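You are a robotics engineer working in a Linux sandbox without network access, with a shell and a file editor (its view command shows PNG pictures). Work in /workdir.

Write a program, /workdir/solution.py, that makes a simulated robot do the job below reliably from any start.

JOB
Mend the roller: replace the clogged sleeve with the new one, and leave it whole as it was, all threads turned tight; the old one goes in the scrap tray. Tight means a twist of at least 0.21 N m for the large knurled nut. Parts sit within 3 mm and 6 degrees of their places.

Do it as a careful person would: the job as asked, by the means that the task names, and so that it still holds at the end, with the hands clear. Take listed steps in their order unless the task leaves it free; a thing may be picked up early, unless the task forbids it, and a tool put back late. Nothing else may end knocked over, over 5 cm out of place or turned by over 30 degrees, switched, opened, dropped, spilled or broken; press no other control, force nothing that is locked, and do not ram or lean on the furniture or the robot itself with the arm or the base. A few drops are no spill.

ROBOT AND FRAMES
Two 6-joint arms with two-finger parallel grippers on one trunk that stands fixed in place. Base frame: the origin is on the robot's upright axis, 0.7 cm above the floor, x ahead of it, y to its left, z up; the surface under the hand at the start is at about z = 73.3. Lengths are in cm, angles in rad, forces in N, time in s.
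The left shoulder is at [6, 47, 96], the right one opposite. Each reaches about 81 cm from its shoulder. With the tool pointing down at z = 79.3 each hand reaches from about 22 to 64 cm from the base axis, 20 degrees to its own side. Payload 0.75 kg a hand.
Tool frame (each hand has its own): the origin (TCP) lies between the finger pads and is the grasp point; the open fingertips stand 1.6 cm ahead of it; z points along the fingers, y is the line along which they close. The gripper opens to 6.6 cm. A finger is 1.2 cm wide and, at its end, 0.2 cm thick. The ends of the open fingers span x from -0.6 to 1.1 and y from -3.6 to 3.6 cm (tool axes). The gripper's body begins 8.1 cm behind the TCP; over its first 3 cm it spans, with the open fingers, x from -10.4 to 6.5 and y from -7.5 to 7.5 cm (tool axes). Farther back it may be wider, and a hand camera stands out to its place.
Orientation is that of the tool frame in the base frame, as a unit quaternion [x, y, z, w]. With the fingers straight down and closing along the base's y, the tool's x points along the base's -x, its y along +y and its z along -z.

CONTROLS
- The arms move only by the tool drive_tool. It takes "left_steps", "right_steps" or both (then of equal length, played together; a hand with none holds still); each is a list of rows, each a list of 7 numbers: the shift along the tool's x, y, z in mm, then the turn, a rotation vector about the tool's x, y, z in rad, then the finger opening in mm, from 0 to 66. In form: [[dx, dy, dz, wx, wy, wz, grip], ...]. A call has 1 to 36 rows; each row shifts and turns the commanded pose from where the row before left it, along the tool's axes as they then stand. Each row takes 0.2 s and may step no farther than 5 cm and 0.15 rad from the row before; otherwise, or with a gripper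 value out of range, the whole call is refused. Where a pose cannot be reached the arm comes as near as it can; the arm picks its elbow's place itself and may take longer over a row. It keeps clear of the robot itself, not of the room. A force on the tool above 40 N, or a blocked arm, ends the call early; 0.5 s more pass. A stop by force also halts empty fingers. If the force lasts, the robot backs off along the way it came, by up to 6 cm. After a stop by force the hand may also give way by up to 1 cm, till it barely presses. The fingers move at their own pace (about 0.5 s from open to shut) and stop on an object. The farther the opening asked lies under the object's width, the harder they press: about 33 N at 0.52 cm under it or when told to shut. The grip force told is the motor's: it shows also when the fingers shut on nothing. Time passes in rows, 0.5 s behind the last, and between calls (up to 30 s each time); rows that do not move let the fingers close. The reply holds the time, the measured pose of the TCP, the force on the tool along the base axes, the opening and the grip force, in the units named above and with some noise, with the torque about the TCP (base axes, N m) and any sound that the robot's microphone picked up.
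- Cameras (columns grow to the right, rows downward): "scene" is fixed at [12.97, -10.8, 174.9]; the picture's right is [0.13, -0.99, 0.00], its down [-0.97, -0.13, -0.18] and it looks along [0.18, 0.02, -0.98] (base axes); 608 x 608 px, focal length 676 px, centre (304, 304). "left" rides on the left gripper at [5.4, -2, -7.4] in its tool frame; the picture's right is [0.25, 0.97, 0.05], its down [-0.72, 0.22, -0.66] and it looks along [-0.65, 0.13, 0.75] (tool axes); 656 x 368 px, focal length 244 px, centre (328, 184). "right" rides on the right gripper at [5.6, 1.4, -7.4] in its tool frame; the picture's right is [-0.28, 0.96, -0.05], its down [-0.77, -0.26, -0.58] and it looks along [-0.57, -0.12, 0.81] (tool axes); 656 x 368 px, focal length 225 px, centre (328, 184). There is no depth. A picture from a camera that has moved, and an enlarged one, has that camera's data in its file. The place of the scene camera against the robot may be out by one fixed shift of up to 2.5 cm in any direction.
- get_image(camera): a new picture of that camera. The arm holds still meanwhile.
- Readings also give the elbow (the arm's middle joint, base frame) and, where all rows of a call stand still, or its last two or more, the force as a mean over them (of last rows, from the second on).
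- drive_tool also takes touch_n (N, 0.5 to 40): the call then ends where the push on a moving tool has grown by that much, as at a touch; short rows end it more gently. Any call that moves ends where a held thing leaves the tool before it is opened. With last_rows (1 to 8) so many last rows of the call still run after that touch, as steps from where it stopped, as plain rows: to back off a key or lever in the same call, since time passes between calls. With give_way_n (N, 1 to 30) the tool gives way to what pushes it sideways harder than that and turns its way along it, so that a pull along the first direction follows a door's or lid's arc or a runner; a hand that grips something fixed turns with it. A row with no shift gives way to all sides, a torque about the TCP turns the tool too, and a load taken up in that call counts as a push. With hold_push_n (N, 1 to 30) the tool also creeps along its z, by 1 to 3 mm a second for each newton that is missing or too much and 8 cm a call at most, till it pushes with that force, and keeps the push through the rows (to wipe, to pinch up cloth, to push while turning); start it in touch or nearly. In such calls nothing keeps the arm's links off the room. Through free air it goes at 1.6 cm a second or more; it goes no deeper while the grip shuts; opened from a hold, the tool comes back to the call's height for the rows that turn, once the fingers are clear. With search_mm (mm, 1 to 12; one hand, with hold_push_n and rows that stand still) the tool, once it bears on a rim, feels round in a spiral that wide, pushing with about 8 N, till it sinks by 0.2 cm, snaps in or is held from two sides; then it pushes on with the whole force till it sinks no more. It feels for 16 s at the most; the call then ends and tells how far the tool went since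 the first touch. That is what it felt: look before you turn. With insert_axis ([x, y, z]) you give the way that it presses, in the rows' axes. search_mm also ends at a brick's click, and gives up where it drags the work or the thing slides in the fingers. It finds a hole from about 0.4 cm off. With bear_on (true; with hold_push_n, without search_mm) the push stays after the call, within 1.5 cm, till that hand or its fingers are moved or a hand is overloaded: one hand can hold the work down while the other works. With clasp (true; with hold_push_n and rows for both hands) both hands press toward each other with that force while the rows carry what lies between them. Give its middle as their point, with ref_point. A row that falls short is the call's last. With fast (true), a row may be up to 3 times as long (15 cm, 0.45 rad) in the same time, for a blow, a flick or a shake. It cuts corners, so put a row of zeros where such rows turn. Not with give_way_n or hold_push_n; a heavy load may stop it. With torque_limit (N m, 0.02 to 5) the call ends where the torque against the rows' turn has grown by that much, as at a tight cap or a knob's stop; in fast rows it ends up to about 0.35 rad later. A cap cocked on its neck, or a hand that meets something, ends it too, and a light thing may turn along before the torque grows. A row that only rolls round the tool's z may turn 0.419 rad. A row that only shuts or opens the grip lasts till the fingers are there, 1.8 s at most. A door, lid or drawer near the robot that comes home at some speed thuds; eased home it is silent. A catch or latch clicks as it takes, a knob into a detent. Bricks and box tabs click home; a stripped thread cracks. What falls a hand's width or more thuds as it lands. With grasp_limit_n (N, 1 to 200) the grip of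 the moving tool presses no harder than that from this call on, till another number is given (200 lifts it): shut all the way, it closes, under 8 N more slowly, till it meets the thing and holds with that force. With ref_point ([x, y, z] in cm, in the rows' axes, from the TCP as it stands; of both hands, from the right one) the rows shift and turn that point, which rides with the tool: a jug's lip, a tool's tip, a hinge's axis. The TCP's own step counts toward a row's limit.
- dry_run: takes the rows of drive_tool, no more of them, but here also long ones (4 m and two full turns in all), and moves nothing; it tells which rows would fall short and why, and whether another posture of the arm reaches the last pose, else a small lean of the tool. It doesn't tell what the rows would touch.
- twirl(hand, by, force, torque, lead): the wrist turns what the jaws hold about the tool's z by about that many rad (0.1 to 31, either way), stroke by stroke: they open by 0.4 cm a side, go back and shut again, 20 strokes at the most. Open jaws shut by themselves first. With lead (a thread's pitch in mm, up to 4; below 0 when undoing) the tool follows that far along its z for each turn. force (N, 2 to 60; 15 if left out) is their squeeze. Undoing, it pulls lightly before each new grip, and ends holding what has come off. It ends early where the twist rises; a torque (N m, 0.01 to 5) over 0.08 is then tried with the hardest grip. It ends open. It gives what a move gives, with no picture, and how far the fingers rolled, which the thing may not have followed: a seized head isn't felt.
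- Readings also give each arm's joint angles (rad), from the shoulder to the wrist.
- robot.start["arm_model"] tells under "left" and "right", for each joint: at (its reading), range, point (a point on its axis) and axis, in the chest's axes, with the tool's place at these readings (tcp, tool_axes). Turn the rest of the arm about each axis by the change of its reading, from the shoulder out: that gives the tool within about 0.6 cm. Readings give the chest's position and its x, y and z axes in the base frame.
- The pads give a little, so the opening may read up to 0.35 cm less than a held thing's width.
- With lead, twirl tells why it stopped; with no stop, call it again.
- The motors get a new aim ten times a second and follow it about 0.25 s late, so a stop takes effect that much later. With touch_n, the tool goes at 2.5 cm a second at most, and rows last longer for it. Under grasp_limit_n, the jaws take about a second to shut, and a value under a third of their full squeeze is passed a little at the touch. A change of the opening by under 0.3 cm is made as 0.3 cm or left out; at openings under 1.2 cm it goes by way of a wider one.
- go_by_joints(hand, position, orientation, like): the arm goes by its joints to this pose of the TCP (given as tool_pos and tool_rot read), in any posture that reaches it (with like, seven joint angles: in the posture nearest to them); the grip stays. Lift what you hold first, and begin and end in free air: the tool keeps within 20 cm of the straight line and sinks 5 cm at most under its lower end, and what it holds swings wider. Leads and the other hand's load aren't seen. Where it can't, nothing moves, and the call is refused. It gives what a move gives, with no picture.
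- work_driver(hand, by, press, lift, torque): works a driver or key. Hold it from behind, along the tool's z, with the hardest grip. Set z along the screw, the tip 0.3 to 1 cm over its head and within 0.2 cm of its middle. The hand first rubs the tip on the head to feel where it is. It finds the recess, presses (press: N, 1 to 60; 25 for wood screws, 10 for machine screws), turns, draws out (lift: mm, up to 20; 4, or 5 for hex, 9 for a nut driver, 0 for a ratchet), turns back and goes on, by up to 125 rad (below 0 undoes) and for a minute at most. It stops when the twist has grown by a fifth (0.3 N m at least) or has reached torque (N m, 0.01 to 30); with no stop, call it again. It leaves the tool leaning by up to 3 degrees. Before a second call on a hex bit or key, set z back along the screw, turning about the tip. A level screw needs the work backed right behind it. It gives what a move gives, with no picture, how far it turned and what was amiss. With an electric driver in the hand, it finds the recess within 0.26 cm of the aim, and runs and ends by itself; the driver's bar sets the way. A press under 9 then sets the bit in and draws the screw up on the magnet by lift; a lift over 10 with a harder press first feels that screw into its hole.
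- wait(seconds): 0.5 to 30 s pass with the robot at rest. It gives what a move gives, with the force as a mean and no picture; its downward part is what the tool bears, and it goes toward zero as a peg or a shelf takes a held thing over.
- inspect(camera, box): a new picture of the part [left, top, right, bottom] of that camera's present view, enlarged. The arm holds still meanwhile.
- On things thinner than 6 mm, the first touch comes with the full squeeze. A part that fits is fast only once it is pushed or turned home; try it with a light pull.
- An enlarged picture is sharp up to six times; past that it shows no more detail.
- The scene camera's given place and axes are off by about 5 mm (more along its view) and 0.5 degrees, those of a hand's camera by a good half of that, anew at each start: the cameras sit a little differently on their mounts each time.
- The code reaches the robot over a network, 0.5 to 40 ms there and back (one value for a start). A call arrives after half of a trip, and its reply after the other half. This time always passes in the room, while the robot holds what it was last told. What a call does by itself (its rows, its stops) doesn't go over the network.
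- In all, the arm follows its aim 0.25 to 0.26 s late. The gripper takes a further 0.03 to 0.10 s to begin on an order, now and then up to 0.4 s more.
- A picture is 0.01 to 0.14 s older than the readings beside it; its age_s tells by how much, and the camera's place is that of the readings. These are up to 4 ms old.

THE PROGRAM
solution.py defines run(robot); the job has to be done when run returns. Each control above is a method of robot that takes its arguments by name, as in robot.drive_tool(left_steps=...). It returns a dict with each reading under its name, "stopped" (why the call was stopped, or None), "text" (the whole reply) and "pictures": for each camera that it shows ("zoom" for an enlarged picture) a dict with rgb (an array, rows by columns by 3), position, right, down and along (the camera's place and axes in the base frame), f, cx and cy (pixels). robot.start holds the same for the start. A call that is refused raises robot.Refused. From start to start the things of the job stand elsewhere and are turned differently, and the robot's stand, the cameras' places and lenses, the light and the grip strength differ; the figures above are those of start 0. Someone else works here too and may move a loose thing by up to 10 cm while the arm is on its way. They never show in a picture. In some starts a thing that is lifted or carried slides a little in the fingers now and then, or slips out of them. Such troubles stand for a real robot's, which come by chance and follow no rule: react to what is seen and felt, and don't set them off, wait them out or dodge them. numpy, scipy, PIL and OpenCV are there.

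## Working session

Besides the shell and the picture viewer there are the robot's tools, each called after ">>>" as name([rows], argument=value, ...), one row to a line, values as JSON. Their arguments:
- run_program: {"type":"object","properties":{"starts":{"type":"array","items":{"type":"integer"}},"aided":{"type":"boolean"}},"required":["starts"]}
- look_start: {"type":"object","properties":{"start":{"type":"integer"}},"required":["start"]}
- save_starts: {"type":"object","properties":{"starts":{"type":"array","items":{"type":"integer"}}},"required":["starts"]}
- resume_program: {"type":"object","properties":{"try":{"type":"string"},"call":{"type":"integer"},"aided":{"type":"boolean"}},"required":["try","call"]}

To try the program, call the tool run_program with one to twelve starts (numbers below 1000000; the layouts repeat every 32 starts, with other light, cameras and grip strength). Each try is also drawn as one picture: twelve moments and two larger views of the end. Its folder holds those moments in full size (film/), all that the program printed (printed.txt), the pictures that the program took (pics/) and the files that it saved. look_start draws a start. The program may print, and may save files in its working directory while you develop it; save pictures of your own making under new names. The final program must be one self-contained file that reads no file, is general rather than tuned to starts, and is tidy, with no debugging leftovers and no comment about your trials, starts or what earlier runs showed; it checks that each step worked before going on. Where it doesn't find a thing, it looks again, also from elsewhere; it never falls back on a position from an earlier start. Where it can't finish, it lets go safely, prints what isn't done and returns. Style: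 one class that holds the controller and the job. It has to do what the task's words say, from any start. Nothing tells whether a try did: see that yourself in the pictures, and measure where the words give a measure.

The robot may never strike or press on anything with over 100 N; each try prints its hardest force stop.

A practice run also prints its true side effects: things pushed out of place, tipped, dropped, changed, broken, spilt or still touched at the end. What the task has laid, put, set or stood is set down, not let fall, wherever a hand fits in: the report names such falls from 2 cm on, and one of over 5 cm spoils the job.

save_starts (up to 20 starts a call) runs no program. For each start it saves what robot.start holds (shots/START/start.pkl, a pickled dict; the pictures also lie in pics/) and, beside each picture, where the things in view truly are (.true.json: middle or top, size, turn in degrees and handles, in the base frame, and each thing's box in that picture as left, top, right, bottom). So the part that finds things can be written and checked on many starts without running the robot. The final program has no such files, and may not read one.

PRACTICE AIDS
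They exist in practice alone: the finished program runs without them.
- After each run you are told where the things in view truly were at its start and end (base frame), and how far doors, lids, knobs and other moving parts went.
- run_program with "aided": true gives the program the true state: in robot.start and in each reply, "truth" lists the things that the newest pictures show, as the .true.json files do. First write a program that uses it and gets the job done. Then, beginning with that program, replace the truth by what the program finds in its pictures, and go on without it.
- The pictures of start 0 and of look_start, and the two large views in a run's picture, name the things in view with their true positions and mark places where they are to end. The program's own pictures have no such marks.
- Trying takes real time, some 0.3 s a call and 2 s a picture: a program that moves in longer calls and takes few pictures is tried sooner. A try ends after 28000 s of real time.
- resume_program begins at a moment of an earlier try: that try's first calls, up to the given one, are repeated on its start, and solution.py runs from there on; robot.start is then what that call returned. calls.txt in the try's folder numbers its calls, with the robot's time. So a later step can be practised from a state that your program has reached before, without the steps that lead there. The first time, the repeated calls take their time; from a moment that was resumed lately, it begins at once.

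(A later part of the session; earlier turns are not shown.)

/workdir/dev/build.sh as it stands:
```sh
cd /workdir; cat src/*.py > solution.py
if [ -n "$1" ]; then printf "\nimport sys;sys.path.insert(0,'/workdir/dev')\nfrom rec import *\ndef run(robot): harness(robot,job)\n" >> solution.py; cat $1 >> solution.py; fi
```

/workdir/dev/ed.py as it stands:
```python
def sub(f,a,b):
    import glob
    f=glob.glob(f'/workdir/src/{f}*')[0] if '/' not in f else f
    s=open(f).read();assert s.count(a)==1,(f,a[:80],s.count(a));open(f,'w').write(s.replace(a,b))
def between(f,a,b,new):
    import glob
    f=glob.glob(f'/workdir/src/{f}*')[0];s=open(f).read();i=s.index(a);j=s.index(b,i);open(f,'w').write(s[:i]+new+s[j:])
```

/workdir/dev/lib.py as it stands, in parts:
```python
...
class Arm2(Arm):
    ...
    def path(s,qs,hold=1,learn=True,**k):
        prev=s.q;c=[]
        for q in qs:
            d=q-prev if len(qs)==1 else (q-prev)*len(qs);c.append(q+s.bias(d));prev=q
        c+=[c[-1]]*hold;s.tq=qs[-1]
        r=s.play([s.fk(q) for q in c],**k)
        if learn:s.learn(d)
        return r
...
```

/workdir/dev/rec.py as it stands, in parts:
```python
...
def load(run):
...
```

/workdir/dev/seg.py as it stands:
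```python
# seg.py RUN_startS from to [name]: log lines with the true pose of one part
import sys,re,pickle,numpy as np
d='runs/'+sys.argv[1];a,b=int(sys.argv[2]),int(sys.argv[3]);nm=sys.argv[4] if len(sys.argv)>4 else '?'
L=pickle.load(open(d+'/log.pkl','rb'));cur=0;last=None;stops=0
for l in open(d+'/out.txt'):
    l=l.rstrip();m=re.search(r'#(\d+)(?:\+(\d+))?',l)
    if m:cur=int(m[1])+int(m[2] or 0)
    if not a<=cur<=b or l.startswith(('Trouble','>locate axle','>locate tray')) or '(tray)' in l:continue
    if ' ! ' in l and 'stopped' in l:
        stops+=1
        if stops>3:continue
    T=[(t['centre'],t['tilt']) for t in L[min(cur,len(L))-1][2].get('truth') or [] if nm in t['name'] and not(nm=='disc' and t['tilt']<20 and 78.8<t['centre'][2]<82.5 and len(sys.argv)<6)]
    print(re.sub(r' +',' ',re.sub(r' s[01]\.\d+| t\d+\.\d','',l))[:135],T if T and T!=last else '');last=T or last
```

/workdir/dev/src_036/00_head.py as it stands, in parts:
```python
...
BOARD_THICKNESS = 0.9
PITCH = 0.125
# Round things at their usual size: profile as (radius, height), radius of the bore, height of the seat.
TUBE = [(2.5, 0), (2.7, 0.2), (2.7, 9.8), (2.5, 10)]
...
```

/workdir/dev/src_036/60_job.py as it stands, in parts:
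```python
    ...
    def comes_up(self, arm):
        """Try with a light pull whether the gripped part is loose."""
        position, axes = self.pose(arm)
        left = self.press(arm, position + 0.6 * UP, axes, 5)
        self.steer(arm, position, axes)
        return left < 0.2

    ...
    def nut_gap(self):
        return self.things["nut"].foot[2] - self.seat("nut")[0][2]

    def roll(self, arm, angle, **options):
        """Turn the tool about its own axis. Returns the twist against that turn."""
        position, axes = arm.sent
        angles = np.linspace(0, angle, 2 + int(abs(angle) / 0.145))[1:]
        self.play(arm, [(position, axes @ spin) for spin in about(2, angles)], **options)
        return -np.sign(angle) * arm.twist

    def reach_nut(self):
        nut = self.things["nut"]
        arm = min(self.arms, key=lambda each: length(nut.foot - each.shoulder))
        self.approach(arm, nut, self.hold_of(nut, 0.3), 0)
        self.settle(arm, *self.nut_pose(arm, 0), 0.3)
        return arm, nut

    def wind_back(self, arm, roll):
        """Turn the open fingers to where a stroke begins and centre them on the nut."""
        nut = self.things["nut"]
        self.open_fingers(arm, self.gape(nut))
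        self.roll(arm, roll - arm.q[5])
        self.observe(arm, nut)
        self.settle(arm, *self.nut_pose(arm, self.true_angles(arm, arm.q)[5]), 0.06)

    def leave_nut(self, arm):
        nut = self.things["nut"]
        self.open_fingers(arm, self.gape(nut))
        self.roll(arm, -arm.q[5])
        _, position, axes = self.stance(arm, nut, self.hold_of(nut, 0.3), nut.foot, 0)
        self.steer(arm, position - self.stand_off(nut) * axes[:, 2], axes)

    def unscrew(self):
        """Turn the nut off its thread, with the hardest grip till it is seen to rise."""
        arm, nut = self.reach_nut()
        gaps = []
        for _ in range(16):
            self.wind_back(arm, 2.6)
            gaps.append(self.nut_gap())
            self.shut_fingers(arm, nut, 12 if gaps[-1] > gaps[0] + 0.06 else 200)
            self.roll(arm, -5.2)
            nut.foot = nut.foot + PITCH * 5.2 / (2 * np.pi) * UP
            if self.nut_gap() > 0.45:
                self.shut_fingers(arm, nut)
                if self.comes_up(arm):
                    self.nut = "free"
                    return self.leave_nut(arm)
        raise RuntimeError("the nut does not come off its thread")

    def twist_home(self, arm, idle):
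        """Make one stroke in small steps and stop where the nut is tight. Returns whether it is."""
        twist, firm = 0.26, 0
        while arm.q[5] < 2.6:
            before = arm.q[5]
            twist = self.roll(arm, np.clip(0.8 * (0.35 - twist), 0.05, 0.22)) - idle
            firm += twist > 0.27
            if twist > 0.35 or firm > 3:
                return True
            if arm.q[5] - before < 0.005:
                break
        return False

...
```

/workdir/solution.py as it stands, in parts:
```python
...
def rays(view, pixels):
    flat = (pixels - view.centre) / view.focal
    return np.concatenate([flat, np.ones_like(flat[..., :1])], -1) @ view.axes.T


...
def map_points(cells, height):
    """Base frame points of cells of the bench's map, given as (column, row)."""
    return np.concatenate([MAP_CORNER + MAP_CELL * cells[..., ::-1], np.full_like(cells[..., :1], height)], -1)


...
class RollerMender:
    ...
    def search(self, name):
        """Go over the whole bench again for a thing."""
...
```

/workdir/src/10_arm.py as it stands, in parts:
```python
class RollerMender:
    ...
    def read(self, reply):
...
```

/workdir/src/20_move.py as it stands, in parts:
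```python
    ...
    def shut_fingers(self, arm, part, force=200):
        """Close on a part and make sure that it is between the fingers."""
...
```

```bash
cd /workdir && python3 - <<'E'
import sys;sys.path.insert(0,'dev')
from ed import *
between('00','def rays(','def map_points(','')
E
sh dev/build.sh; python3 -c "import solution"; sed -n 92,108p solution.py; wc -l solution.py
```

```text
    return (angle + np.pi) % (2 * np.pi) - np.pi


def project(view, points):
    local = (points - view.place) @ view.axes
    return view.centre + view.focal * local[..., :2] / np.maximum(local[..., 2:], 1e-3)


def rays(view, pixels):
    flat = (pixels - view.centre) / view.focal
    return np.concatenate([flat, np.ones_like(flat[..., :1])], -1) @ view.axes.T


def ground(view, pixels, height):
    """Where the pixels' rays meet a level plane."""
    ray = rays(view, pixels)
    return view.place + ray * ((height - view.place[2]) / np.minimum(ray[..., 2], -1e-3))[..., None]
1477 solution.pyTraceback (most recent call last):
  File "<stdin>", line 3, in <module>
  File "/workdir/dev/ed.py", line 7, in between
    f=glob.glob(f'/workdir/src/{f}*')[0];s=open(f).read();i=s.index(a);j=s.index(b,i);open(f,'w').write(s[:i]+new+s[j:])
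                                                                         ~~~~~~~^^^^^
ValueError: substring not found
```

>>> run_program(starts=[100,101,102,103,104,105,106,107,108,109], aided=false)

```text
start 100: the program ran to its end; ended at 1198 s after 974 calls; force stops 0; side effects: none; picture: runs/037_start100/film.png
truly, at the start (base frame, cm): new sleeve middle [48.0, -21.4, 80.2], turned -70.0 degrees; blue end disc middle [40.5, -9.8, 89.8], turned -88.0 degrees; steel bush middle [40.5, -9.8, 91.5], turned -88.0 degrees; large knurled nut middle [40.5, -9.8, 93.0], turned -88.0 degrees; black tip cap middle [40.5, -9.8, 95.3], turned -88.0 degrees; clogged sleeve middle [40.5, -9.8, 85.1], turned -88.0 degrees; scrap top [28.2, -28.0, 75.8], turned 176.0 degrees; paint roller frame middle [40.2, -2.3, 85.3], turned -88.0 degrees; roller job board middle [35.6, -9.1, 75.0], turned -93.0 degrees; scrap tray middle [28.2, -28.0, 76.7], turned 176.0 degrees
truly, at the end (base frame, cm): blue end disc middle [39.9, -10.7, 80.3], turned -90.0 degrees; new sleeve middle [39.9, -10.7, 85.1], turned -49.0 degrees; blue end disc middle [39.9, -10.7, 89.8], turned -92.0 degrees; steel bush middle [39.8, -10.7, 91.5], turned -92.0 degrees; large knurled nut middle [39.8, -10.8, 93.0], turned 162.0 degrees; black tip cap middle [39.8, -10.8, 95.3], turned -85.0 degrees; clogged sleeve middle [28.4, -28.1, 80.7], turned -104.0 degrees; scrap top [28.2, -28.0, 75.8], turned 176.0 degrees; scrap tray middle [28.2, -28.0, 76.7], turned 176.0 degrees
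The roller is mended, and the old sleeve is in the scrap tray.

start 101: the program ran to its end; ended at 1235 s after 968 calls; force stops 0; side effects: none; picture: runs/037_start101/film.png
truly, at the start (base frame, cm): blue end disc middle [40.5, 12.9, 79.8], turned -93.0 degrees; new sleeve middle [46.5, -5.1, 79.7], turned 143.0 degrees; blue end disc middle [40.5, 12.9, 89.8], turned -93.0 degrees; steel bush middle [40.5, 12.9, 91.6], turned -93.0 degrees; large knurled nut middle [40.5, 12.9, 93.2], turned -93.0 degrees; black tip cap middle [40.5, 12.9, 95.6], turned -93.0 degrees; clogged sleeve middle [40.5, 12.9, 84.8], turned -93.0 degrees; scrap top [29.2, -8.4, 75.0], turned 86.0 degrees; scrap tray middle [29.2, -8.4, 75.8], turned 86.0 degrees; paint roller frame middle [40.9, 20.8, 85.1], turned -93.0 degrees; roller job board middle [36.5, 10.8, 74.1], turned -87.0 degrees
truly, at the end (base frame, cm): blue end disc middle [40.0, 12.9, 79.8], turned -95.0 degrees; new sleeve middle [40.1, 12.9, 84.8], turned 143.0 degrees; blue end disc middle [40.0, 12.9, 89.8], turned -95.0 degrees; steel bush middle [40.0, 13.0, 91.6], turned -155.0 degrees; large knurled nut middle [40.0, 13.0, 93.2], turned -118.0 degrees; black tip cap middle [40.0, 13.0, 95.6], turned -88.0 degrees; clogged sleeve middle [29.2, -8.5, 80.1], turned -109.0 degrees; scrap top [29.2, -8.4, 75.0], turned 86.0 degrees
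The roller is mended, and the old sleeve is in the scrap tray.

start 102: the program ran to its end; ended at 1305 s after 1065 calls; force stops 0; side effects: none; picture: runs/037_start102/film.png
truly, at the start (base frame, cm): blue end disc middle [36.4, 3.9, 80.0], turned -93.0 degrees; new sleeve middle [41.8, -12.4, 79.9], turned 100.0 degrees; blue end disc middle [36.4, 3.9, 90.0], turned -93.0 degrees; steel bush middle [36.4, 3.9, 91.7], turned -93.0 degrees; large knurled nut middle [36.4, 3.9, 93.3], turned -93.0 degrees; black tip cap middle [36.4, 3.9, 95.7], turned -93.0 degrees; clogged sleeve middle [36.4, 3.9, 85.0], turned -93.0 degrees; scrap top [27.2, -16.8, 75.2], turned 78.0 degrees; paint roller frame middle [36.8, 11.8, 85.2], turned -93.0 degrees; scrap tray middle [27.2, -16.8, 76.0], turned 78.0 degrees; roller job board middle [33.8, 1.5, 74.3], turned -93.0 degrees
truly, at the end (base frame, cm): blue end disc middle [36.6, 3.6, 80.0], turned -95.0 degrees; new sleeve middle [36.7, 3.7, 85.0], turned 114.0 degrees; blue end disc middle [36.6, 3.6, 89.9], turned 170.0 degrees; steel bush middle [36.6, 3.6, 91.7], turned -100.0 degrees; large knurled nut middle [36.6, 3.6, 93.3], turned -120.0 degrees; black tip cap middle [36.6, 3.6, 95.7], turned -101.0 degrees; clogged sleeve middle [27.2, -16.9, 80.3], turned -107.0 degrees; scrap top [27.2, -16.7, 75.2], turned 79.0 degrees
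Trouble: the nut does not come off.
The roller is mended, and the old sleeve is in the scrap tray.

start 103: the program ran to its end; ended at 1174 s after 957 calls; force stops 0; side effects: none; picture: runs/037_start103/film.png
truly, at the start (base frame, cm): new sleeve middle [49.9, -32.0, 79.2], turned 159.0 degrees; blue end disc middle [41.8, -2.3, 89.1], turned -95.0 degrees; steel bush middle [41.8, -2.3, 90.8], turned -95.0 degrees; large knurled nut middle [41.8, -2.3, 92.4], turned -95.0 degrees; black tip cap middle [41.8, -2.3, 94.8], turned -95.0 degrees; clogged sleeve middle [41.8, -2.3, 84.2], turned -95.0 degrees; scrap top [28.0, -28.6, 74.6], turned -80.0 degrees; paint roller frame middle [42.5, 5.4, 84.5], turned -95.0 degrees; roller job board middle [37.7, -7.1, 73.8], turned -89.0 degrees; scrap tray middle [28.0, -28.6, 75.4], turned -80.0 degrees
truly, at the end (base frame, cm): blue end disc middle [42.5, -2.4, 79.3], turned -92.0 degrees; new sleeve middle [42.5, -2.4, 84.2], turned -172.0 degrees; blue end disc middle [42.5, -2.4, 89.1], turned -93.0 degrees; steel bush middle [42.4, -2.4, 90.8], turned -106.0 degrees; large knurled nut middle [42.4, -2.5, 92.4], turned -18.0 degrees; black tip cap middle [42.4, -2.5, 94.8], turned -89.0 degrees; clogged sleeve middle [28.3, -28.8, 79.6], turned -86.0 degrees; scrap top [28.0, -28.5, 74.6], turned -80.0 degrees
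The roller is mended, and the old sleeve is in the scrap tray.

start 104: the program ran to its end; ended at 1182 s after 1021 calls; force stops 0; side effects: none; picture: runs/037_start104/film.png
truly, at the start (base frame, cm): blue end disc middle [37.2, 1.3, 80.8], turned -88.0 degrees; new sleeve middle [43.4, -23.2, 80.7], turned -2.0 degrees; blue end disc middle [37.2, 1.3, 90.6], turned -88.0 degrees; steel bush middle [37.2, 1.3, 92.4], turned -88.0 degrees; large knurled nut middle [37.2, 1.3, 94.2], turned -105.0 degrees; black tip cap middle [37.2, 1.3, 96.3], turned -88.0 degrees; clogged sleeve middle [37.2, 1.3, 85.7], turned -88.0 degrees; scrap top [30.0, -14.7, 76.0], turned 165.0 degrees; paint roller frame middle [36.9, 9.2, 86.0], turned -88.0 degrees; scrap tray middle [30.0, -14.7, 76.8], turned 165.0 degrees; roller job board middle [32.1, -2.0, 75.2], turned -93.0 degrees
truly, at the end (base frame, cm): blue end disc middle [36.6, 1.3, 80.8], turned -93.0 degrees; new sleeve middle [36.6, 1.4, 85.7], turned 25.0 degrees; blue end disc middle [36.6, 1.4, 90.6], turned 156.0 degrees; steel bush middle [36.6, 1.3, 92.3], turned -54.0 degrees; large knurled nut middle [36.6, 1.3, 94.0], turned 0.0 degrees; black tip cap middle [36.6, 1.3, 96.3], turned -94.0 degrees; clogged sleeve middle [30.1, -15.0, 81.0], turned -98.0 degrees; scrap top [29.9, -14.7, 76.0], turned 165.0 degrees
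The roller is mended, and the old sleeve is in the scrap tray.

start 105: the program ran to its end; ended at 1191 s after 959 calls; force stops 0; side effects: none; picture: runs/037_start105/film.png
truly, at the start (base frame, cm): blue end disc middle [41.1, -9.1, 80.0], turned -86.0 degrees; new sleeve middle [50.3, -20.5, 80.0], turned -135.0 degrees; blue end disc middle [41.1, -9.1, 89.4], turned -86.0 degrees; steel bush middle [41.1, -9.1, 91.0], turned -86.0 degrees; large knurled nut middle [41.1, -9.1, 92.8], turned -33.0 degrees; black tip cap middle [41.1, -9.1, 94.8], turned -86.0 degrees; clogged sleeve middle [41.1, -9.1, 84.7], turned -86.0 degrees; scrap top [27.7, -29.2, 75.6], turned 92.0 degrees; paint roller frame middle [40.6, -1.7, 85.0], turned -86.0 degrees; roller job board middle [35.7, -9.2, 74.8], turned -91.0 degrees; scrap tray middle [27.7, -29.2, 76.4], turned 92.0 degrees
truly, at the end (base frame, cm): blue end disc middle [40.5, -9.4, 80.1], turned -86.0 degrees; new sleeve middle [40.4, -9.4, 84.7], turned -111.0 degrees; blue end disc middle [40.5, -9.4, 89.4], turned -87.0 degrees; steel bush middle [40.6, -9.3, 91.0], turned -96.0 degrees; large knurled nut middle [40.6, -9.4, 92.6], turned -10.0 degrees; black tip cap middle [40.6, -9.4, 94.8], turned -86.0 degrees; clogged sleeve middle [27.8, -28.9, 80.4], turned -101.0 degrees; scrap top [27.7, -29.1, 75.6], turned 92.0 degrees; scrap tray middle [27.7, -29.1, 76.4], turned 92.0 degrees
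The roller is mended, and the old sleeve is in the scrap tray.

start 106: the program ran to its end; ended at 1174 s after 1028 calls; force stops 0; side effects: none; picture: runs/037_start106/film.png
truly, at the start (base frame, cm): blue end disc middle [46.7, 10.9, 80.7], turned -77.0 degrees; new sleeve middle [54.3, -9.5, 80.6], turned -96.0 degrees; blue end disc middle [46.7, 10.9, 91.1], turned -77.0 degrees; steel bush middle [46.7, 10.9, 93.0], turned -77.0 degrees; large knurled nut middle [46.7, 10.9, 94.7], turned -77.0 degrees; black tip cap middle [46.7, 10.9, 97.2], turned -77.0 degrees; clogged sleeve middle [46.7, 10.9, 85.9], turned -77.0 degrees; scrap top [33.6, -12.5, 75.7], turned 91.0 degrees; paint roller frame middle [44.9, 19.0, 86.2], turned -77.0 degrees; scrap tray middle [33.6, -12.5, 76.5], turned 91.0 degrees; roller job board middle [41.0, 6.3, 74.8], turned -88.0 degrees
truly, at the end (base frame, cm): blue end disc middle [46.6, 10.9, 80.7], turned -80.0 degrees; new sleeve middle [46.5, 10.8, 85.9], turned -149.0 degrees; blue end disc middle [46.6, 10.9, 91.1], turned -84.0 degrees; steel bush middle [46.6, 10.9, 92.9], turned -68.0 degrees; large knurled nut middle [46.6, 10.9, 94.6], turned 21.0 degrees; black tip cap middle [46.6, 10.9, 97.2], turned -71.0 degrees; clogged sleeve middle [33.6, -12.8, 81.0], turned -103.0 degrees; scrap top [33.6, -12.5, 75.7], turned 91.0 degrees
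Trouble: the nut slipped out of the fingers.
The roller is mended, and the old sleeve is in the scrap tray.

start 107: the program ran to its end; ended at 1364 s after 1161 calls; force stops 0; side effects: none; picture: runs/037_start107/film.png
truly, at the start (base frame, cm): blue end disc middle [35.7, 1.0, 80.0], turned -86.0 degrees; new sleeve middle [45.0, -20.4, 79.9], turned 101.0 degrees; blue end disc middle [35.7, 1.0, 90.2], turned -86.0 degrees; steel bush middle [35.7, 1.0, 92.0], turned -86.0 degrees; large knurled nut middle [35.7, 1.0, 93.8], turned -119.0 degrees; black tip cap middle [35.7, 1.0, 96.2], turned -86.0 degrees; clogged sleeve middle [35.7, 1.0, 85.1], turned -86.0 degrees; scrap top [32.3, -13.9, 75.0], turned 148.0 degrees; paint roller frame middle [35.2, 9.1, 85.4], turned -86.0 degrees; scrap tray middle [32.3, -13.9, 75.9], turned 148.0 degrees; roller job board middle [32.4, -2.7, 74.2], turned -86.0 degrees
truly, at the end (base frame, cm): blue end disc middle [35.4, 1.1, 80.0], turned -86.0 degrees; new sleeve middle [35.4, 1.2, 85.1], turned 124.0 degrees; blue end disc middle [35.4, 1.1, 90.2], turned -79.0 degrees; steel bush middle [35.4, 1.1, 92.0], turned -84.0 degrees; large knurled nut middle [35.4, 1.1, 93.7], turned -142.0 degrees; black tip cap middle [35.4, 1.1, 96.2], turned -78.0 degrees; clogged sleeve middle [32.2, -14.1, 80.3], turned -86.0 degrees; scrap top [32.3, -13.8, 75.0], turned 148.0 degrees
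Trouble: the nut is not where it was.
The roller is mended, and the old sleeve is in the scrap tray.

start 108: the program ran to its end; ended at 1396 s after 1128 calls; force stops 1, the hardest at 40 N; side effects: none; picture: runs/037_start108/film.png
truly, at the start (base frame, cm): blue end disc middle [45.0, -7.7, 79.1], turned -84.0 degrees; new sleeve middle [48.4, -32.2, 79.0], turned -174.0 degrees; blue end disc middle [45.0, -7.7, 88.5], turned -84.0 degrees; steel bush middle [45.0, -7.7, 90.1], turned -84.0 degrees; large knurled nut middle [45.0, -7.7, 91.7], turned -84.0 degrees; black tip cap middle [45.0, -7.7, 93.9], turned -84.0 degrees; clogged sleeve middle [45.0, -7.7, 83.8], turned -84.0 degrees; scrap top [30.6, -27.1, 74.6], turned 84.0 degrees; paint roller frame middle [44.3, -0.3, 84.0], turned -84.0 degrees; scrap tray middle [30.6, -27.1, 75.4], turned 84.0 degrees; roller job board middle [40.9, -8.3, 73.8], turned -96.0 degrees
truly, at the end (base frame, cm): blue end disc middle [44.6, -8.4, 79.1], turned -87.0 degrees; new sleeve middle [44.6, -8.4, 83.8], turned -138.0 degrees; blue end disc middle [44.6, -8.4, 88.5], turned -87.0 degrees; steel bush middle [44.5, -8.5, 90.1], turned -92.0 degrees; large knurled nut middle [44.5, -8.4, 91.7], turned -144.0 degrees; black tip cap middle [44.5, -8.4, 93.9], turned -84.0 degrees; clogged sleeve middle [30.6, -27.3, 79.4], turned -86.0 degrees; scrap top [30.6, -27.1, 74.6], turned 84.0 degrees
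Trouble: the nut does not come off.
Trouble: the right arm was stopped.
The roller is mended, and the old sleeve is in the scrap tray.

start 109: the program ran to its end; ended at 1141 s after 965 calls; force stops 0; side effects: none; picture: runs/037_start109/film.png
truly, at the start (base frame, cm): blue end disc middle [43.7, 5.6, 79.9], turned -79.0 degrees; new sleeve middle [43.1, -10.8, 79.7], turned -37.0 degrees; blue end disc middle [43.7, 5.6, 90.4], turned -79.0 degrees; steel bush middle [43.7, 5.6, 92.2], turned -79.0 degrees; large knurled nut middle [43.7, 5.6, 94.1], turned -166.0 degrees; black tip cap middle [43.7, 5.6, 96.5], turned -79.0 degrees; clogged sleeve middle [43.7, 5.6, 85.1], turned -79.0 degrees; scrap top [27.9, -14.9, 74.7], turned 83.0 degrees; paint roller frame middle [42.1, 13.8, 85.4], turned -79.0 degrees; scrap tray middle [27.9, -14.9, 75.5], turned 83.0 degrees; roller job board middle [36.0, 4.6, 73.9], turned -94.0 degrees
truly, at the end (base frame, cm): blue end disc middle [43.7, 5.6, 79.8], turned -80.0 degrees; new sleeve middle [43.8, 5.6, 85.1], turned -31.0 degrees; blue end disc middle [43.7, 5.6, 90.4], turned -81.0 degrees; steel bush middle [43.6, 5.6, 92.2], turned -70.0 degrees; large knurled nut middle [43.6, 5.6, 93.9], turned 113.0 degrees; black tip cap middle [43.6, 5.6, 96.5], turned -73.0 degrees; clogged sleeve middle [27.3, -14.9, 80.1], turned -108.0 degrees; scrap top [27.8, -14.9, 74.7], turned 83.0 degrees
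The roller is mended, and the old sleeve is in the scrap tray.
```

View /workdir/runs/037_start108/film.png

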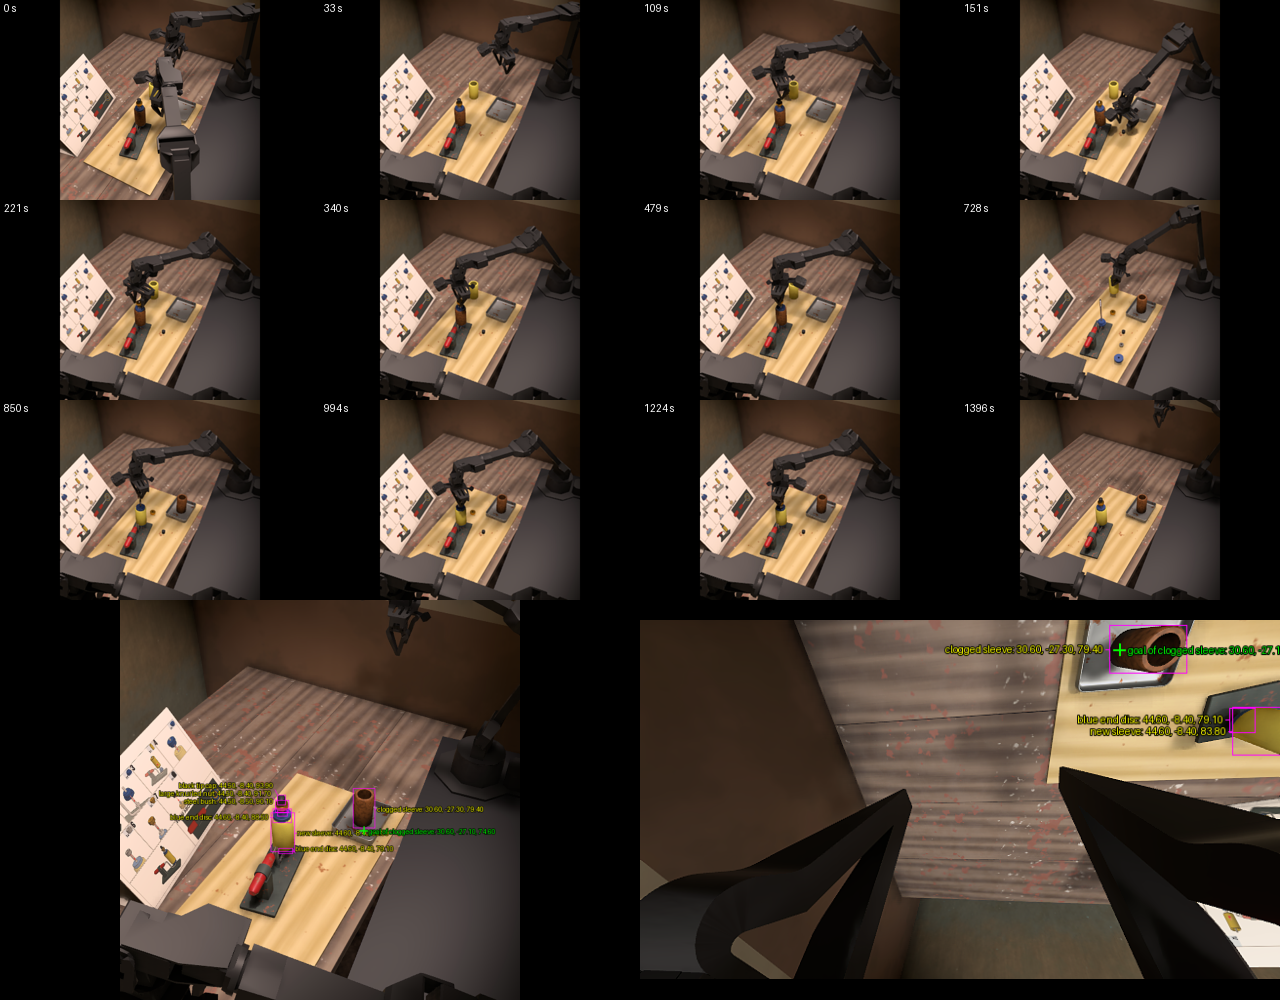

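```bash
cd /workdir; ls runs/037_start108 | head; grep -n -i "stop" runs/037_start108/calls.txt | cut -c1-250 | head; sed -n 200,204p runs/037_start108/calls.txt | cut -c1-400; tail -15 src/00_head.py; cat dev/jm.py; cat dev/spy.py; cat dev/rec.py
```

```text
calls.txt
film
film.png
pics
printed.txt
solution.py
200 302.7 s drive_tool
201 303.6 s drive_tool
202 304.6 s drive_tool
203 305.7 s drive_tool
204 309.9 s drive_tool
    local = (points - view.place) @ view.axes
    return view.centre + view.focal * local[..., :2] / np.maximum(local[..., 2:], 1e-3)


def rays(view, pixels):
    flat = (pixels - view.centre) / view.focal
    return np.concatenate([flat, np.ones_like(flat[..., :1])], -1) @ view.axes.T


def ground(view, pixels, height):
    """Where the pixels' rays meet a level plane."""
    ray = rays(view, pixels)
    return view.place + ray * ((height - view.place[2]) / np.minimum(ray[..., 2], -1e-3))[..., None]


def job(r):
    import spy
    spy.install(globals(),r)
    m=RollerMender(r);m.mend();print('END',m.fitted==ORDER,m.troubles,file=r.so)
import numpy as np,pickle,copy,types,os
def short(x):
    if isinstance(x,types.SimpleNamespace):return getattr(x,'name','view')
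    if isinstance(x,np.ndarray):return str(x.round(2)) if x.ndim==1 and len(x)<7 else ''
    if isinstance(x,(float,np.floating)):return '%.2f'%x
    if isinstance(x,(list,tuple)):return '('+' '.join(filter(None,map(short,x[:3])))+')'
    if isinstance(x,dict):return str(x.get('stopped') or '')
    return '' if x is None else str(x)
def install(G,r):
    C=G['RollerMender'];depth=[0];r.fits=[];r.states={}
    def wrap(n,head=False,extra=None):
        if not hasattr(C,n):return
        f=getattr(C,n)
        def g(m,*a,**k):
            i=len(r.log);A=' '.join(filter(None,map(short,a)));pad=' '*depth[0]
            if head:print(f'{pad}>{n} {A} #{i} t{r.t}')
            pre=extra and extra(m,*a,**k)
            depth[0]+=1
            try:o=f(m,*a,**k)
            except Exception as e:print(f'{pad}{n} RAISED {e}');r.so.write(f'{n}: {e} #{len(r.log)-1}\n'*(depth[0]==1));isinstance(e,RuntimeError) or __import__('traceback').print_exc(file=__import__('sys').stdout);raise
            finally:depth[0]-=1
            if not head:print(f'{pad}{n} {A} ={short(o)} #{i}+{len(r.log)-i}',pre() if pre else '')
            return o
        setattr(C,n,g)
    for n in 'look_over measure_roller park scrap put_on unscrew screw_on twist_home free_hand locate search recognise is_on_axle lay_ready push_home'.split():wrap(n,True)
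    def pos(m,arm,p,axes,*a,**k):return lambda:'e%s F%s w%.2f'%(((m.pose(arm)[0]-p)*10).round(1),arm.force.round(0),arm.width)
    wrap('settle',extra=pos);wrap('press',extra=pos)
    wrap('shut_fingers',extra=lambda m,arm,*a:lambda:'w%.2f %.0fN'%(arm.width,arm.squeeze))
    wrap('roll',extra=lambda m,arm,*a,**k:lambda:'q%.2f T%.2f w%.2f'%(arm.q[5],arm.twist,arm.width))
    def hold(m,arm,*a,**k):
        h=arm.hold;return lambda:'d%s tilt%s'%(((arm.hold[0]-h[0])*10).round(1),np.degrees(G['turn_vector'](arm.hold[1]@h[1].T)).round(1))
    wrap('check_hold',extra=hold)
    def acc(m,merit,bodies,*a,**k):
        b=bodies[0];o=m.things.get(b.name);s='d%s'%((b.foot-o.foot)*10).round(1) if o else str(b.foot)
        return lambda:s+' s%.3f'%b.size[2]
    wrap('accept',extra=acc)
    for n in 'choose_grip choose_spot'.split():wrap(n)
    f=C.fit
    def fit(m,views,bodies,*a,**k):
        o=f(m,views,bodies,*a,**k)
        if len(views)<3 or len(a[0])>1 and len(views)<8:r.fits.append(dict(views=[getattr(v,'i',0) for v in views],bodies=[copy.copy(b) for b in bodies],things={n:copy.copy(b) for n,b in m.things.items()},merit=o))
        return o
    C.fit=fit
    sn=C.snap
    def snap(m,*a,**k):
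        v=sn(m,*a,**k);v.i=len(r.log)-1;r.cal=(m.table,[(x.flaws,x.camera_shift,x.camera_turn) for x in m.arms]);r.states[v.i]=dict(things={n:copy.copy(b) for n,b in m.things.items()},stack=list(m.stack),board=m.board,load=v.arm.load and v.arm.load.name);return v
    C.snap=snap
    r.keep={}
    def keep(m):
        r.keep[len(r.log)-1]=(r.t,pickle.dumps({k:v for k,v in vars(m).items() if k not in('robot','overview')}))
        r.keep['views']=[dict(vars(v),blurred={},arm=v.arm.name) for v in m.overview]
    ns=C.next_step
    def next_step(m):
        keep(m)
        try:return ns(m)
        except Exception:keep(m);raise
    C.next_step=next_step
def resume(m,r):
    import glob
    st=r.start
    for f in sorted(glob.glob('/workdir/runs/*/keep.pkl'))[::-1]:
        K=pickle.load(open(f,'rb'));V=K.pop('views',[])
        for i,(t,s) in K.items():
            if abs(t-st['t'])<25:
                v=pickle.loads(s)
                if all(np.abs(a.q-b.q).max()<0.01 for a,b in zip(v['arms'],m.arms)):vars(m).update(v);m.overview=[types.SimpleNamespace(**dict(w,arm=m.arms[w['arm']=='right'])) for w in V];print('resumed',f,i);return True
    raise SystemExit('no state')
def again(C,r,run,i):
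    L=pickle.load(open(f'/workdir/runs/{run}/log.pkl','rb'));r.start=L[0][2];r.log[0]=L[0];r.t=0;m=C(r)
    K=pickle.load(open(f'/workdir/runs/{run}/keep.pkl','rb'));V=K.pop('views');vars(m).update(pickle.loads(K[i][1]))
    m.overview=[types.SimpleNamespace(**dict(w,arm=m.arms[w['arm']=='right'])) for w in V];return m
import sys,pickle,time,traceback,numpy as np
np.set_printoptions(precision=2,suppress=True,linewidth=200)
class Rec:
    """wraps the robot, logs calls"""
    def __init__(s,robot):
        s._r=robot;s.start=robot.start;s.Refused=robot.Refused;s.log=[('start',{},robot.start)];s.truth={};s.note(robot.start)
    def note(s,d):
        if 't' in d:s.t=d['t']
        for t in d.get('truth') or []:
            n=t['name']
            if n=='blue end disc' and t['tilt']<20 and 78.5<t['centre'][2]<82.5: n='lower disc'
            s.truth[n]=dict(t,at=len(s.log))
    def __getattr__(s,n):
        f=getattr(s._r,n)
        def g(**k):
            d=f(**k);s.log.append((n,k,d));s.note(d)
            ex=[l for l in d['text'].split('\n') if not l.startswith(('t:','left_','right_','chest','stops so far')) and 'joints allow' not in l]
            if ex and n not in('get_image','inspect'):print('      !',len(s.log)-1,d.get('t'),' | '.join(ex)[:260])
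            return d
        return g
    def save(s):
        out=[]
        for i,(n,k,d) in enumerate(s.log):
            d=dict(d)
            if i and d.get('pictures'): d['pictures']={c:{a:b for a,b in p.items() if a!='rgb'} for c,p in d['pictures'].items()}
            out.append((n,k,d))
        pickle.dump(out,open('log.pkl','wb'))
        if 'cal' in vars(s):pickle.dump(s.cal,open('cal.pkl','wb'));pickle.dump((s.fits,s.states),open('fits.pkl','wb'));pickle.dump(s.keep,open('keep.pkl','wb'))
def harness(robot,job):
    so=sys.stdout;sys.stdout=open('out.txt','w',buffering=1);r=Rec(robot);r.so=so;t=time.time()
    try: job(r)
    except Exception: traceback.print_exc(file=sys.stdout);print('CRASH',file=so)
    finally: print('real %.0f s cpu %.0f rss %d'%(time.time()-t,time.process_time(),__import__('resource').getrusage(0).ru_maxrss/1024));r.save();sys.stdout=so
def load(run):
    import glob,cv2
    d=glob.glob(f'/workdir/runs/{run}')[0]
    L=pickle.load(open(d+'/log.pkl','rb'))
    F=sorted([f for f in glob.glob(d+'/pics/*.png') if not f.split('/')[-1].startswith('000')],key=lambda f:int(f.split('/')[-1].split('_')[0]))
    P=[p for n,k,r in L[1:] for p in (r.get('pictures') or {}).values()]
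    for p,f in zip(P[::-1],F[::-1]): p['rgb']=cv2.imread(f)[...,::-1].copy();p['file']=f
    return L
```

```bash
cd /workdir && cat > dev/un.py <<'E'
import pickle,numpy as np,glob,re,sys
sys.path.insert(0,'.')
import solution as S
for d in sorted(sum((glob.glob(f'runs/{r}_start*') for r in sys.argv[1:]),[])):
    try:F,St=pickle.load(open(d+'/fits.pkl','rb'));L=pickle.load(open(d+'/log.pkl','rb'))
    except Exception as e:continue
    on=False;out=[]
    for l in open(d+'/out.txt'):
        if l.startswith('>'):on=l.startswith('>unscrew')
        if not on:continue
        m=re.search(r'#(\d+)(?:\+(\d+))?',l)
        if 'roll' in l and '-5.20' in l:
            i=int(m[1]);k=max(j for j in St if j<i)
            f=[x for x in F if x['views']==[k]];b=max(f,key=lambda x:x['merit'])['bodies'][0]
            ax=St[k]['things']['axle'];out.append('%.2f'%(b.foot[2]-ax.foot[2]-11*ax.size[2]))
        if l.strip().startswith('press'):
            if 'RAISED' in l:out.append('X');continue
            i,n=int(m[1]),int(m[2]);h='left' if 'left' in l else 'right'
            out.append('[%s n%d Fz%d]'%(re.search(r'=(\S+)',l)[1],n,min(L[j][2][h+'_wrist_force'][2] for j in range(i,i+n))))
    print(d[5:],'s%.2f'%ax.size[2],' '.join(out))
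E
python3 dev/un.py 035 036
```

```text
035_start43 s1.07 0.06 0.16 0.27 0.36 [0.57 n3 Fz-8] 0.47 [0.52 n5 Fz-15] 0.56 [-0.07 n1 Fz-5]
035_start44 s0.97 0.03 0.14 0.24 0.30 0.43 [0.55 n3 Fz-9] 0.51 [0.55 n3 Fz-14] 0.62 [0.57 n3 Fz-5] 0.72 [-0.12 n1 Fz-3]
035_start46 s1.06 0.01 0.11 0.23 0.33 0.45 [0.60 n3 Fz-18] 0.56 [0.60 n3 Fz-5] 0.66 [0.59 n3 Fz-13] 0.80 [0.60 n3 Fz-5] 0.89 [0.10 n3 Fz-4]
035_start52 s1.07 0.14 0.21 0.35 [0.60 n3 Fz-13] 0.44 [0.60 n3 Fz-6] 0.54 [0.53 n5 Fz-15] 0.69 [0.59 n3 Fz-10] 0.79 [0.58 n3 Fz-19] 0.87 [-0.08 n3 Fz-7]
035_start53 s0.97 -0.00 0.11 0.20 0.29 0.41 [0.58 n3 Fz-10] 0.51 [0.59 n3 Fz-8] 0.64 [-0.02 n2 Fz1]
035_start54 s0.97 0.06 0.20 0.28 0.38 [0.56 n3 Fz-15] 0.47 [0.53 n3 Fz-14] 0.58 [0.56 n3 Fz-9] 0.68 [0.48 n5 Fz-13] 0.79 [0.53 n3 Fz-11] 0.88 [-0.16 n3 Fz-5]
035_start55 s1.03 0.25 0.34 0.47 [0.58 n3 Fz-8] 0.59 [0.54 n3 Fz-14] 0.66 [0.61 n3 Fz0] 0.77 [0.61 n3 Fz0] 0.89 [-0.27 n4 Fz-6]
035_start56 s1.07 0.03 0.13 0.25 0.37 [0.59 n3 Fz-9] 0.45 [0.45 n7 Fz-20] 0.56 [0.46 n5 Fz-20] 0.69 [0.31 n7 Fz-22] 0.78 [0.58 n3 Fz-20] 0.89 [0.04 n3 Fz-6]
035_start57 s1.04 0.08 0.15 0.25 0.37 [0.52 n3 Fz-4] 0.46 [0.46 n5 Fz-20] 0.57 [0.61 n3 Fz0] 0.69 [-0.36 n3 Fz0]
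035_start58 s1.06 -0.02 0.08 0.21 0.31 0.43 [0.58 n3 Fz-19] 0.54 [0.58 n3 Fz-13] 0.64 [0.47 n5 Fz-11] 0.75 [0.59 n3 Fz-2] 0.86 [-0.30 n4 Fz-6]
036_start59 s0.93 0.09 0.19 0.26 0.38 [0.61 n3 Fz-1] 0.48 [0.61 n3 Fz-9] 0.58 [0.62 n3 Fz-12] 0.65 [-0.16 n4 Fz-3]
036_start60 s1.06 0.08 0.19 0.32 0.43 [0.57 n3 Fz-13] 0.52 [0.58 n3 Fz-5] 0.65 [0.55 n3 Fz-17] 0.75 [0.58 n3 Fz-7] 0.86 [-0.17 n5 Fz-6]
036_start62 s1.06 0.15 0.25 0.39 [0.58 n3 Fz-6] 0.49 [0.58 n3 Fz-12] 0.62 [0.58 n3 Fz-17] 0.71 [0.02 n5 Fz-5]
036_start63 s1.03 0.11 0.25 0.37 [0.59 n3 Fz0] 0.49 [0.59 n3 Fz0] 0.58 [-0.60 n2 Fz-5]
036_start64 s0.97 0.19 0.29 0.39 [0.60 n3 Fz-9] 0.49 [0.59 n3 Fz-15] 0.58 [0.58 n3 Fz-11] 0.69 [-0.02 n2 Fz-3]
036_start65 s0.99 0.12 0.20 0.33 0.42 X 0.44 [0.22 n5 Fz-6] 0.55 [-0.11 n4 Fz-5]
036_start67 s1.03 -0.02 0.09 0.17 0.30 0.40 [0.62 n3 Fz-4] 0.52 [0.61 n3 Fz-11] 0.61 [0.61 n3 Fz-2] 0.74 [-0.40 n2 Fz-6]
036_start70 s1.02 0.00 0.12 0.24 0.35 [0.56 n3 Fz-12] 0.47 [0.54 n3 Fz-17] 0.53 [0.57 n3 Fz-12] 0.65 [0.38 n7 Fz-20] 0.76 [-0.29 n4 Fz-6]
036_start73 s0.96 0.19 0.28 0.35 [0.56 n3 Fz-10] 0.45 [0.56 n3 Fz-15] 0.55 [0.57 n3 Fz-17] 0.65 [0.53 n3 Fz-12] 0.74 [-0.22 n4 Fz-6]
036_start93 s0.95 0.06 0.13 0.24 0.33 0.42 [0.46 n5 Fz-14] 0.53 [0.47 n7 Fz-16] 0.66 [0.54 n3 Fz-15] 0.75 [-0.02 n5 Fz-6]
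```

```bash
cd /workdir && python3 dev/seg.py 036_start63 868 893 nut; echo; python3 dev/seg.py 036_start59 630 652 nut;  python3 - <<'E'
import pickle,numpy as np
L=pickle.load(open('runs/036_start63/log.pkl','rb'))
for i in range(876,891):
    n,a,r=L[i][:3]
    T=[(t['centre']) for t in r.get('truth') or [] if 'nut' in t['name']]
    print(i,n,str(a.get('left_steps'))[:50],r.get('left_tool_pos'),r.get('left_wrist_force'),r.get('left_joint angles'),r.get('left_gripper_width'),T)
E
```

```text
 roll left 0.22 =0.14 #867+1 q0.11 T-0.14 w2.95 [([41.9, 3.4, 94.0], 0)]
 roll left 0.22 =0.20 #868+1 q0.33 T-0.20 w2.95 
 roll left 0.22 =0.17 #869+1 q0.55 T-0.17 w2.95 
 roll left 0.22 =0.14 #870+1 q0.76 T-0.14 w2.95 
 roll left 0.22 =0.15 #871+1 q0.98 T-0.15 w2.95 [([41.8, 3.4, 94.0], 0)]
 roll left 0.22 =0.15 #872+1 q1.21 T-0.15 w2.95 [([41.8, 3.4, 93.9], 0)]
 roll left 0.22 =0.19 #873+1 q1.42 T-0.19 w2.95 
 roll left 0.22 =0.15 #874+1 q1.64 T-0.15 w2.95 
 roll left 0.22 =0.17 #875+1 q1.86 T-0.17 w2.95 
 roll left 0.22 =0.18 #876+1 q2.08 T-0.18 w2.95 
 roll left 0.22 =0.15 #877+1 q2.30 T-0.15 w2.95 
 roll left 0.22 =0.19 #878+1 q2.52 T-0.19 w2.95 
 roll left 0.22 =0.17 #879+1 q2.74 T-0.17 w2.95 
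 roll left -5.34 =0.14 #882+2 q-2.60 T0.14 w4.75 
 accept 0.40 (nut) 0.18 =True #886+0 d[-1.8 1. -1.3] 
 settle RAISED the left hand is held up 
screw_on RAISED the left hand is held up 
>free_hand #890 

 accept 0.28 (axle lower disc stand) 0.13 =True #635+0 d[ 0.2 -0.1 0.4] [([35.9, -1.9, 76.3], 0)]
>put_on nut #635 
 choose_grip nut (([35.42 -2.41 75.76] 4.00) ([45.31 5.68 91.57] 4.26)) =(0.15 left ([0.61 0. 1.87])) #635+0 
 choose_grip nut (([35.42 -2.41 75.76] 4.00) ([45.31 5.68 91.57] 4.26)) =(0.15 left ([0.61 0. 1.87])) #635+0 
 accept 0.45 (nut) 0.18 =True #641+0 d[ 0.3 -0.1 -0.3] 
 settle left [35.38 -2.31 79.41] 0.15 = #641+2 e[-0.6 0.5 -0.8] F[-1. -0. -6.] w6.60 
 accept 0.45 (nut) 0.18 =True #645+0 d[ 0. -0.2 0.1] 
 settle left [35.56 -2.63 78.3 ] = #645+1 e[ 0.1 0.5 -1.5] F[-7. 12. 3.] w4.40 
 press left [35.56 -2.63 77.7 ] 5 =0.05 #646+2 e[ 0.5 -0.3 0.5] F[-4. 7. 3.] w4.40 
 shut_fingers left nut = #648+2 w2.60 33N 
 ! 650 777.0 stopped in row 6 (left hand): the held thing left the tool; the commanded pose is now the measured one 
put_on RAISED the nut slipped out of the fingers 
>free_hand #651 [([35.9, -1.6, 76.3], 0)]
876 drive_tool [[0.0, 0.0, 0.0, 0.0, 0.0, 0.11, 0.0], [0.0, 0.0,  [41.72, 3.33, 94.9] [-10.9, 10.7, -7.3] [0.881, 0.834, 0.0, 0.63, 0.009, 1.66, -2.079] 2.95 [[41.8, 3.4, 93.9]]
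877 drive_tool [[0.0, 0.0, 0.0, 0.0, 0.0, 0.11, 0.0], [0.0, 0.0,  [41.73, 3.31, 94.9] [-1.2, 0.6, -0.4] [0.881, 0.84, 0.0, 0.623, 0.009, 1.665, -2.3] 2.95 [[41.8, 3.4, 93.9]]
878 drive_tool [[0.0, 0.0, 0.0, 0.0, 0.0, 0.11, 0.0], [0.0, 0.0,  [41.73, 3.3, 94.89] [1.0, -1.6, 0.7] [0.881, 0.84, 0.0, 0.623, 0.009, 1.663, -2.52] 2.95 [[41.8, 3.4, 93.9]]
879 drive_tool [[0.0, 0.0, 0.0, 0.0, 0.0, 0.11, 0.0], [0.0, 0.0,  [41.73, 3.3, 94.89] [0.7, -1.4, 0.0] [0.881, 0.84, 0.0, 0.623, 0.009, 1.663, -2.738] 2.95 [[41.8, 3.4, 93.9]]
880 drive_tool [[-0.5, 0.1, 6.7, 0.003, -0.013, -0.013, 0.0], [0. [41.73, 3.3, 94.89] [-12.9, 15.9, -2.6] [0.881, 0.84, 0.0, 0.621, 0.009, 1.665, -2.74] 2.95 [[41.8, 3.4, 93.9]]
881 drive_tool [[0.0, 0.0, 0.0, 0.0, 0.0, 0.0, 46.989630783059994 [41.68, 3.35, 95.0] [-8.9, 11.6, -4.7] [0.881, 0.84, 0.0, 0.62, 0.009, 1.669, -2.74] 4.75 [[41.8, 3.4, 93.9]]
882 drive_tool [[0.0, 0.0, 0.0, -0.0, -0.0, -0.144, 46.9896307830 [41.73, 3.31, 94.88] [8.0, -8.6, 1.5] [0.881, 0.84, 0.0, 0.623, 0.009, 1.665, 2.45] 4.75 [[41.8, 3.4, 93.9]]
883 drive_tool [[0.0, 0.0, 0.0, -0.0, 0.0, -0.144, 46.98963078305 [41.75, 3.32, 94.88] [6.1, -8.0, 2.0] [0.881, 0.84, 0.0, 0.623, 0.007, 1.665, 2.595] 4.75 [[41.8, 3.4, 93.9]]
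884 wait None [41.75, 3.32, 94.88] [7.2, -7.8, 1.4] [0.881, 0.84, 0.0, 0.623, 0.007, 1.665, 2.595] 4.75 [[41.8, 3.4, 93.9]]
885 inspect None None None None None [[41.8, 3.4, 93.9]]
886 drive_tool [[3.1, 2.9, 3.7, -0.002, -0.007, 0.015, 46.9896307 [41.7, 3.22, 95.05] [-12.7, 16.4, -4.6] [0.885, 0.848, 0.0, 0.599, 0.007, 1.679, 2.595] 4.75 [[41.8, 3.4, 93.9]]
887 drive_tool [[-4.3, -1.8, -9.8, 0.006, 0.01, -0.007, 46.989630 [41.6, 3.37, 94.8] [16.1, -18.8, 3.0] [0.885, 0.84, 0.0, 0.623, 0.005, 1.669, 2.595] 4.75 [[41.8, 3.4, 93.9]]
888 drive_tool [[0.9, -4.3, 1.8, 0.002, 0.005, -0.006, 46.9896307 [41.92, 3.22, 95.35] [6.4, -9.1, 3.3] [0.88, 0.84, 0.0, 0.607, 0.009, 1.669, 2.595] 4.75 [[41.8, 3.4, 93.9]]
889 drive_tool [[-0.1, 7.3, 13.5, -0.015, -0.03, 0.012, 46.989630 [41.63, 3.64, 93.83] [9.1, -10.6, 1.3] [0.881, 0.841, 0.0, 0.656, 0.007, 1.651, 2.595] 4.75 [[41.8, 3.4, 93.9]]
890 drive_tool [[0.0, 0.0, 0.0, 0.0, 0.0, 0.0, 55.5], [0.0, 0.0,  [41.61, 3.66, 93.71] [-2.1, 1.6, -1.6] [0.881, 0.841, 0.0, 0.66, 0.007, 1.648, 2.595] 5.54 [[41.8, 3.4, 93.9]]
```

```bash
cd /workdir && python3 - <<'E'
import sys;sys.path.insert(0,'dev')
from ed import *
s=open('src/00_head.py').read();s=s[:s.index('def rays(')];open('src/00_head.py','w').write(s)
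between('60','    def unscrew(self):','    def twist_home','''    def unscrew(self):
        """Undo the nut, with a light grip while it is seen to rise, till it rises no more and is loose."""
        arm, nut = self.reach_nut()
        gaps = []
        for _ in range(18):
            self.wind_back(arm, 2.6)
            gaps.append(self.nut_gap())
            stalled = len(gaps) > 2 and gaps[-1] < gaps[-3] + 0.12
            self.shut_fingers(arm, nut, 12 if gaps[-1] > gaps[0] + 0.06 and not stalled else 200)
            if stalled and gaps[-1] > 0.45 and self.comes_up(arm):
                self.nut = "free"
                return self.leave_nut(arm)
            self.roll(arm, -5.2)
        raise RuntimeError("the nut does not come off its thread")

''')
sub('00','PITCH = 0.125\n','')
E
grep -n PITCH src/*.py; sh dev/build.sh dev/jm.py; python3 -c "import solution"
```

```text
(no output)
```

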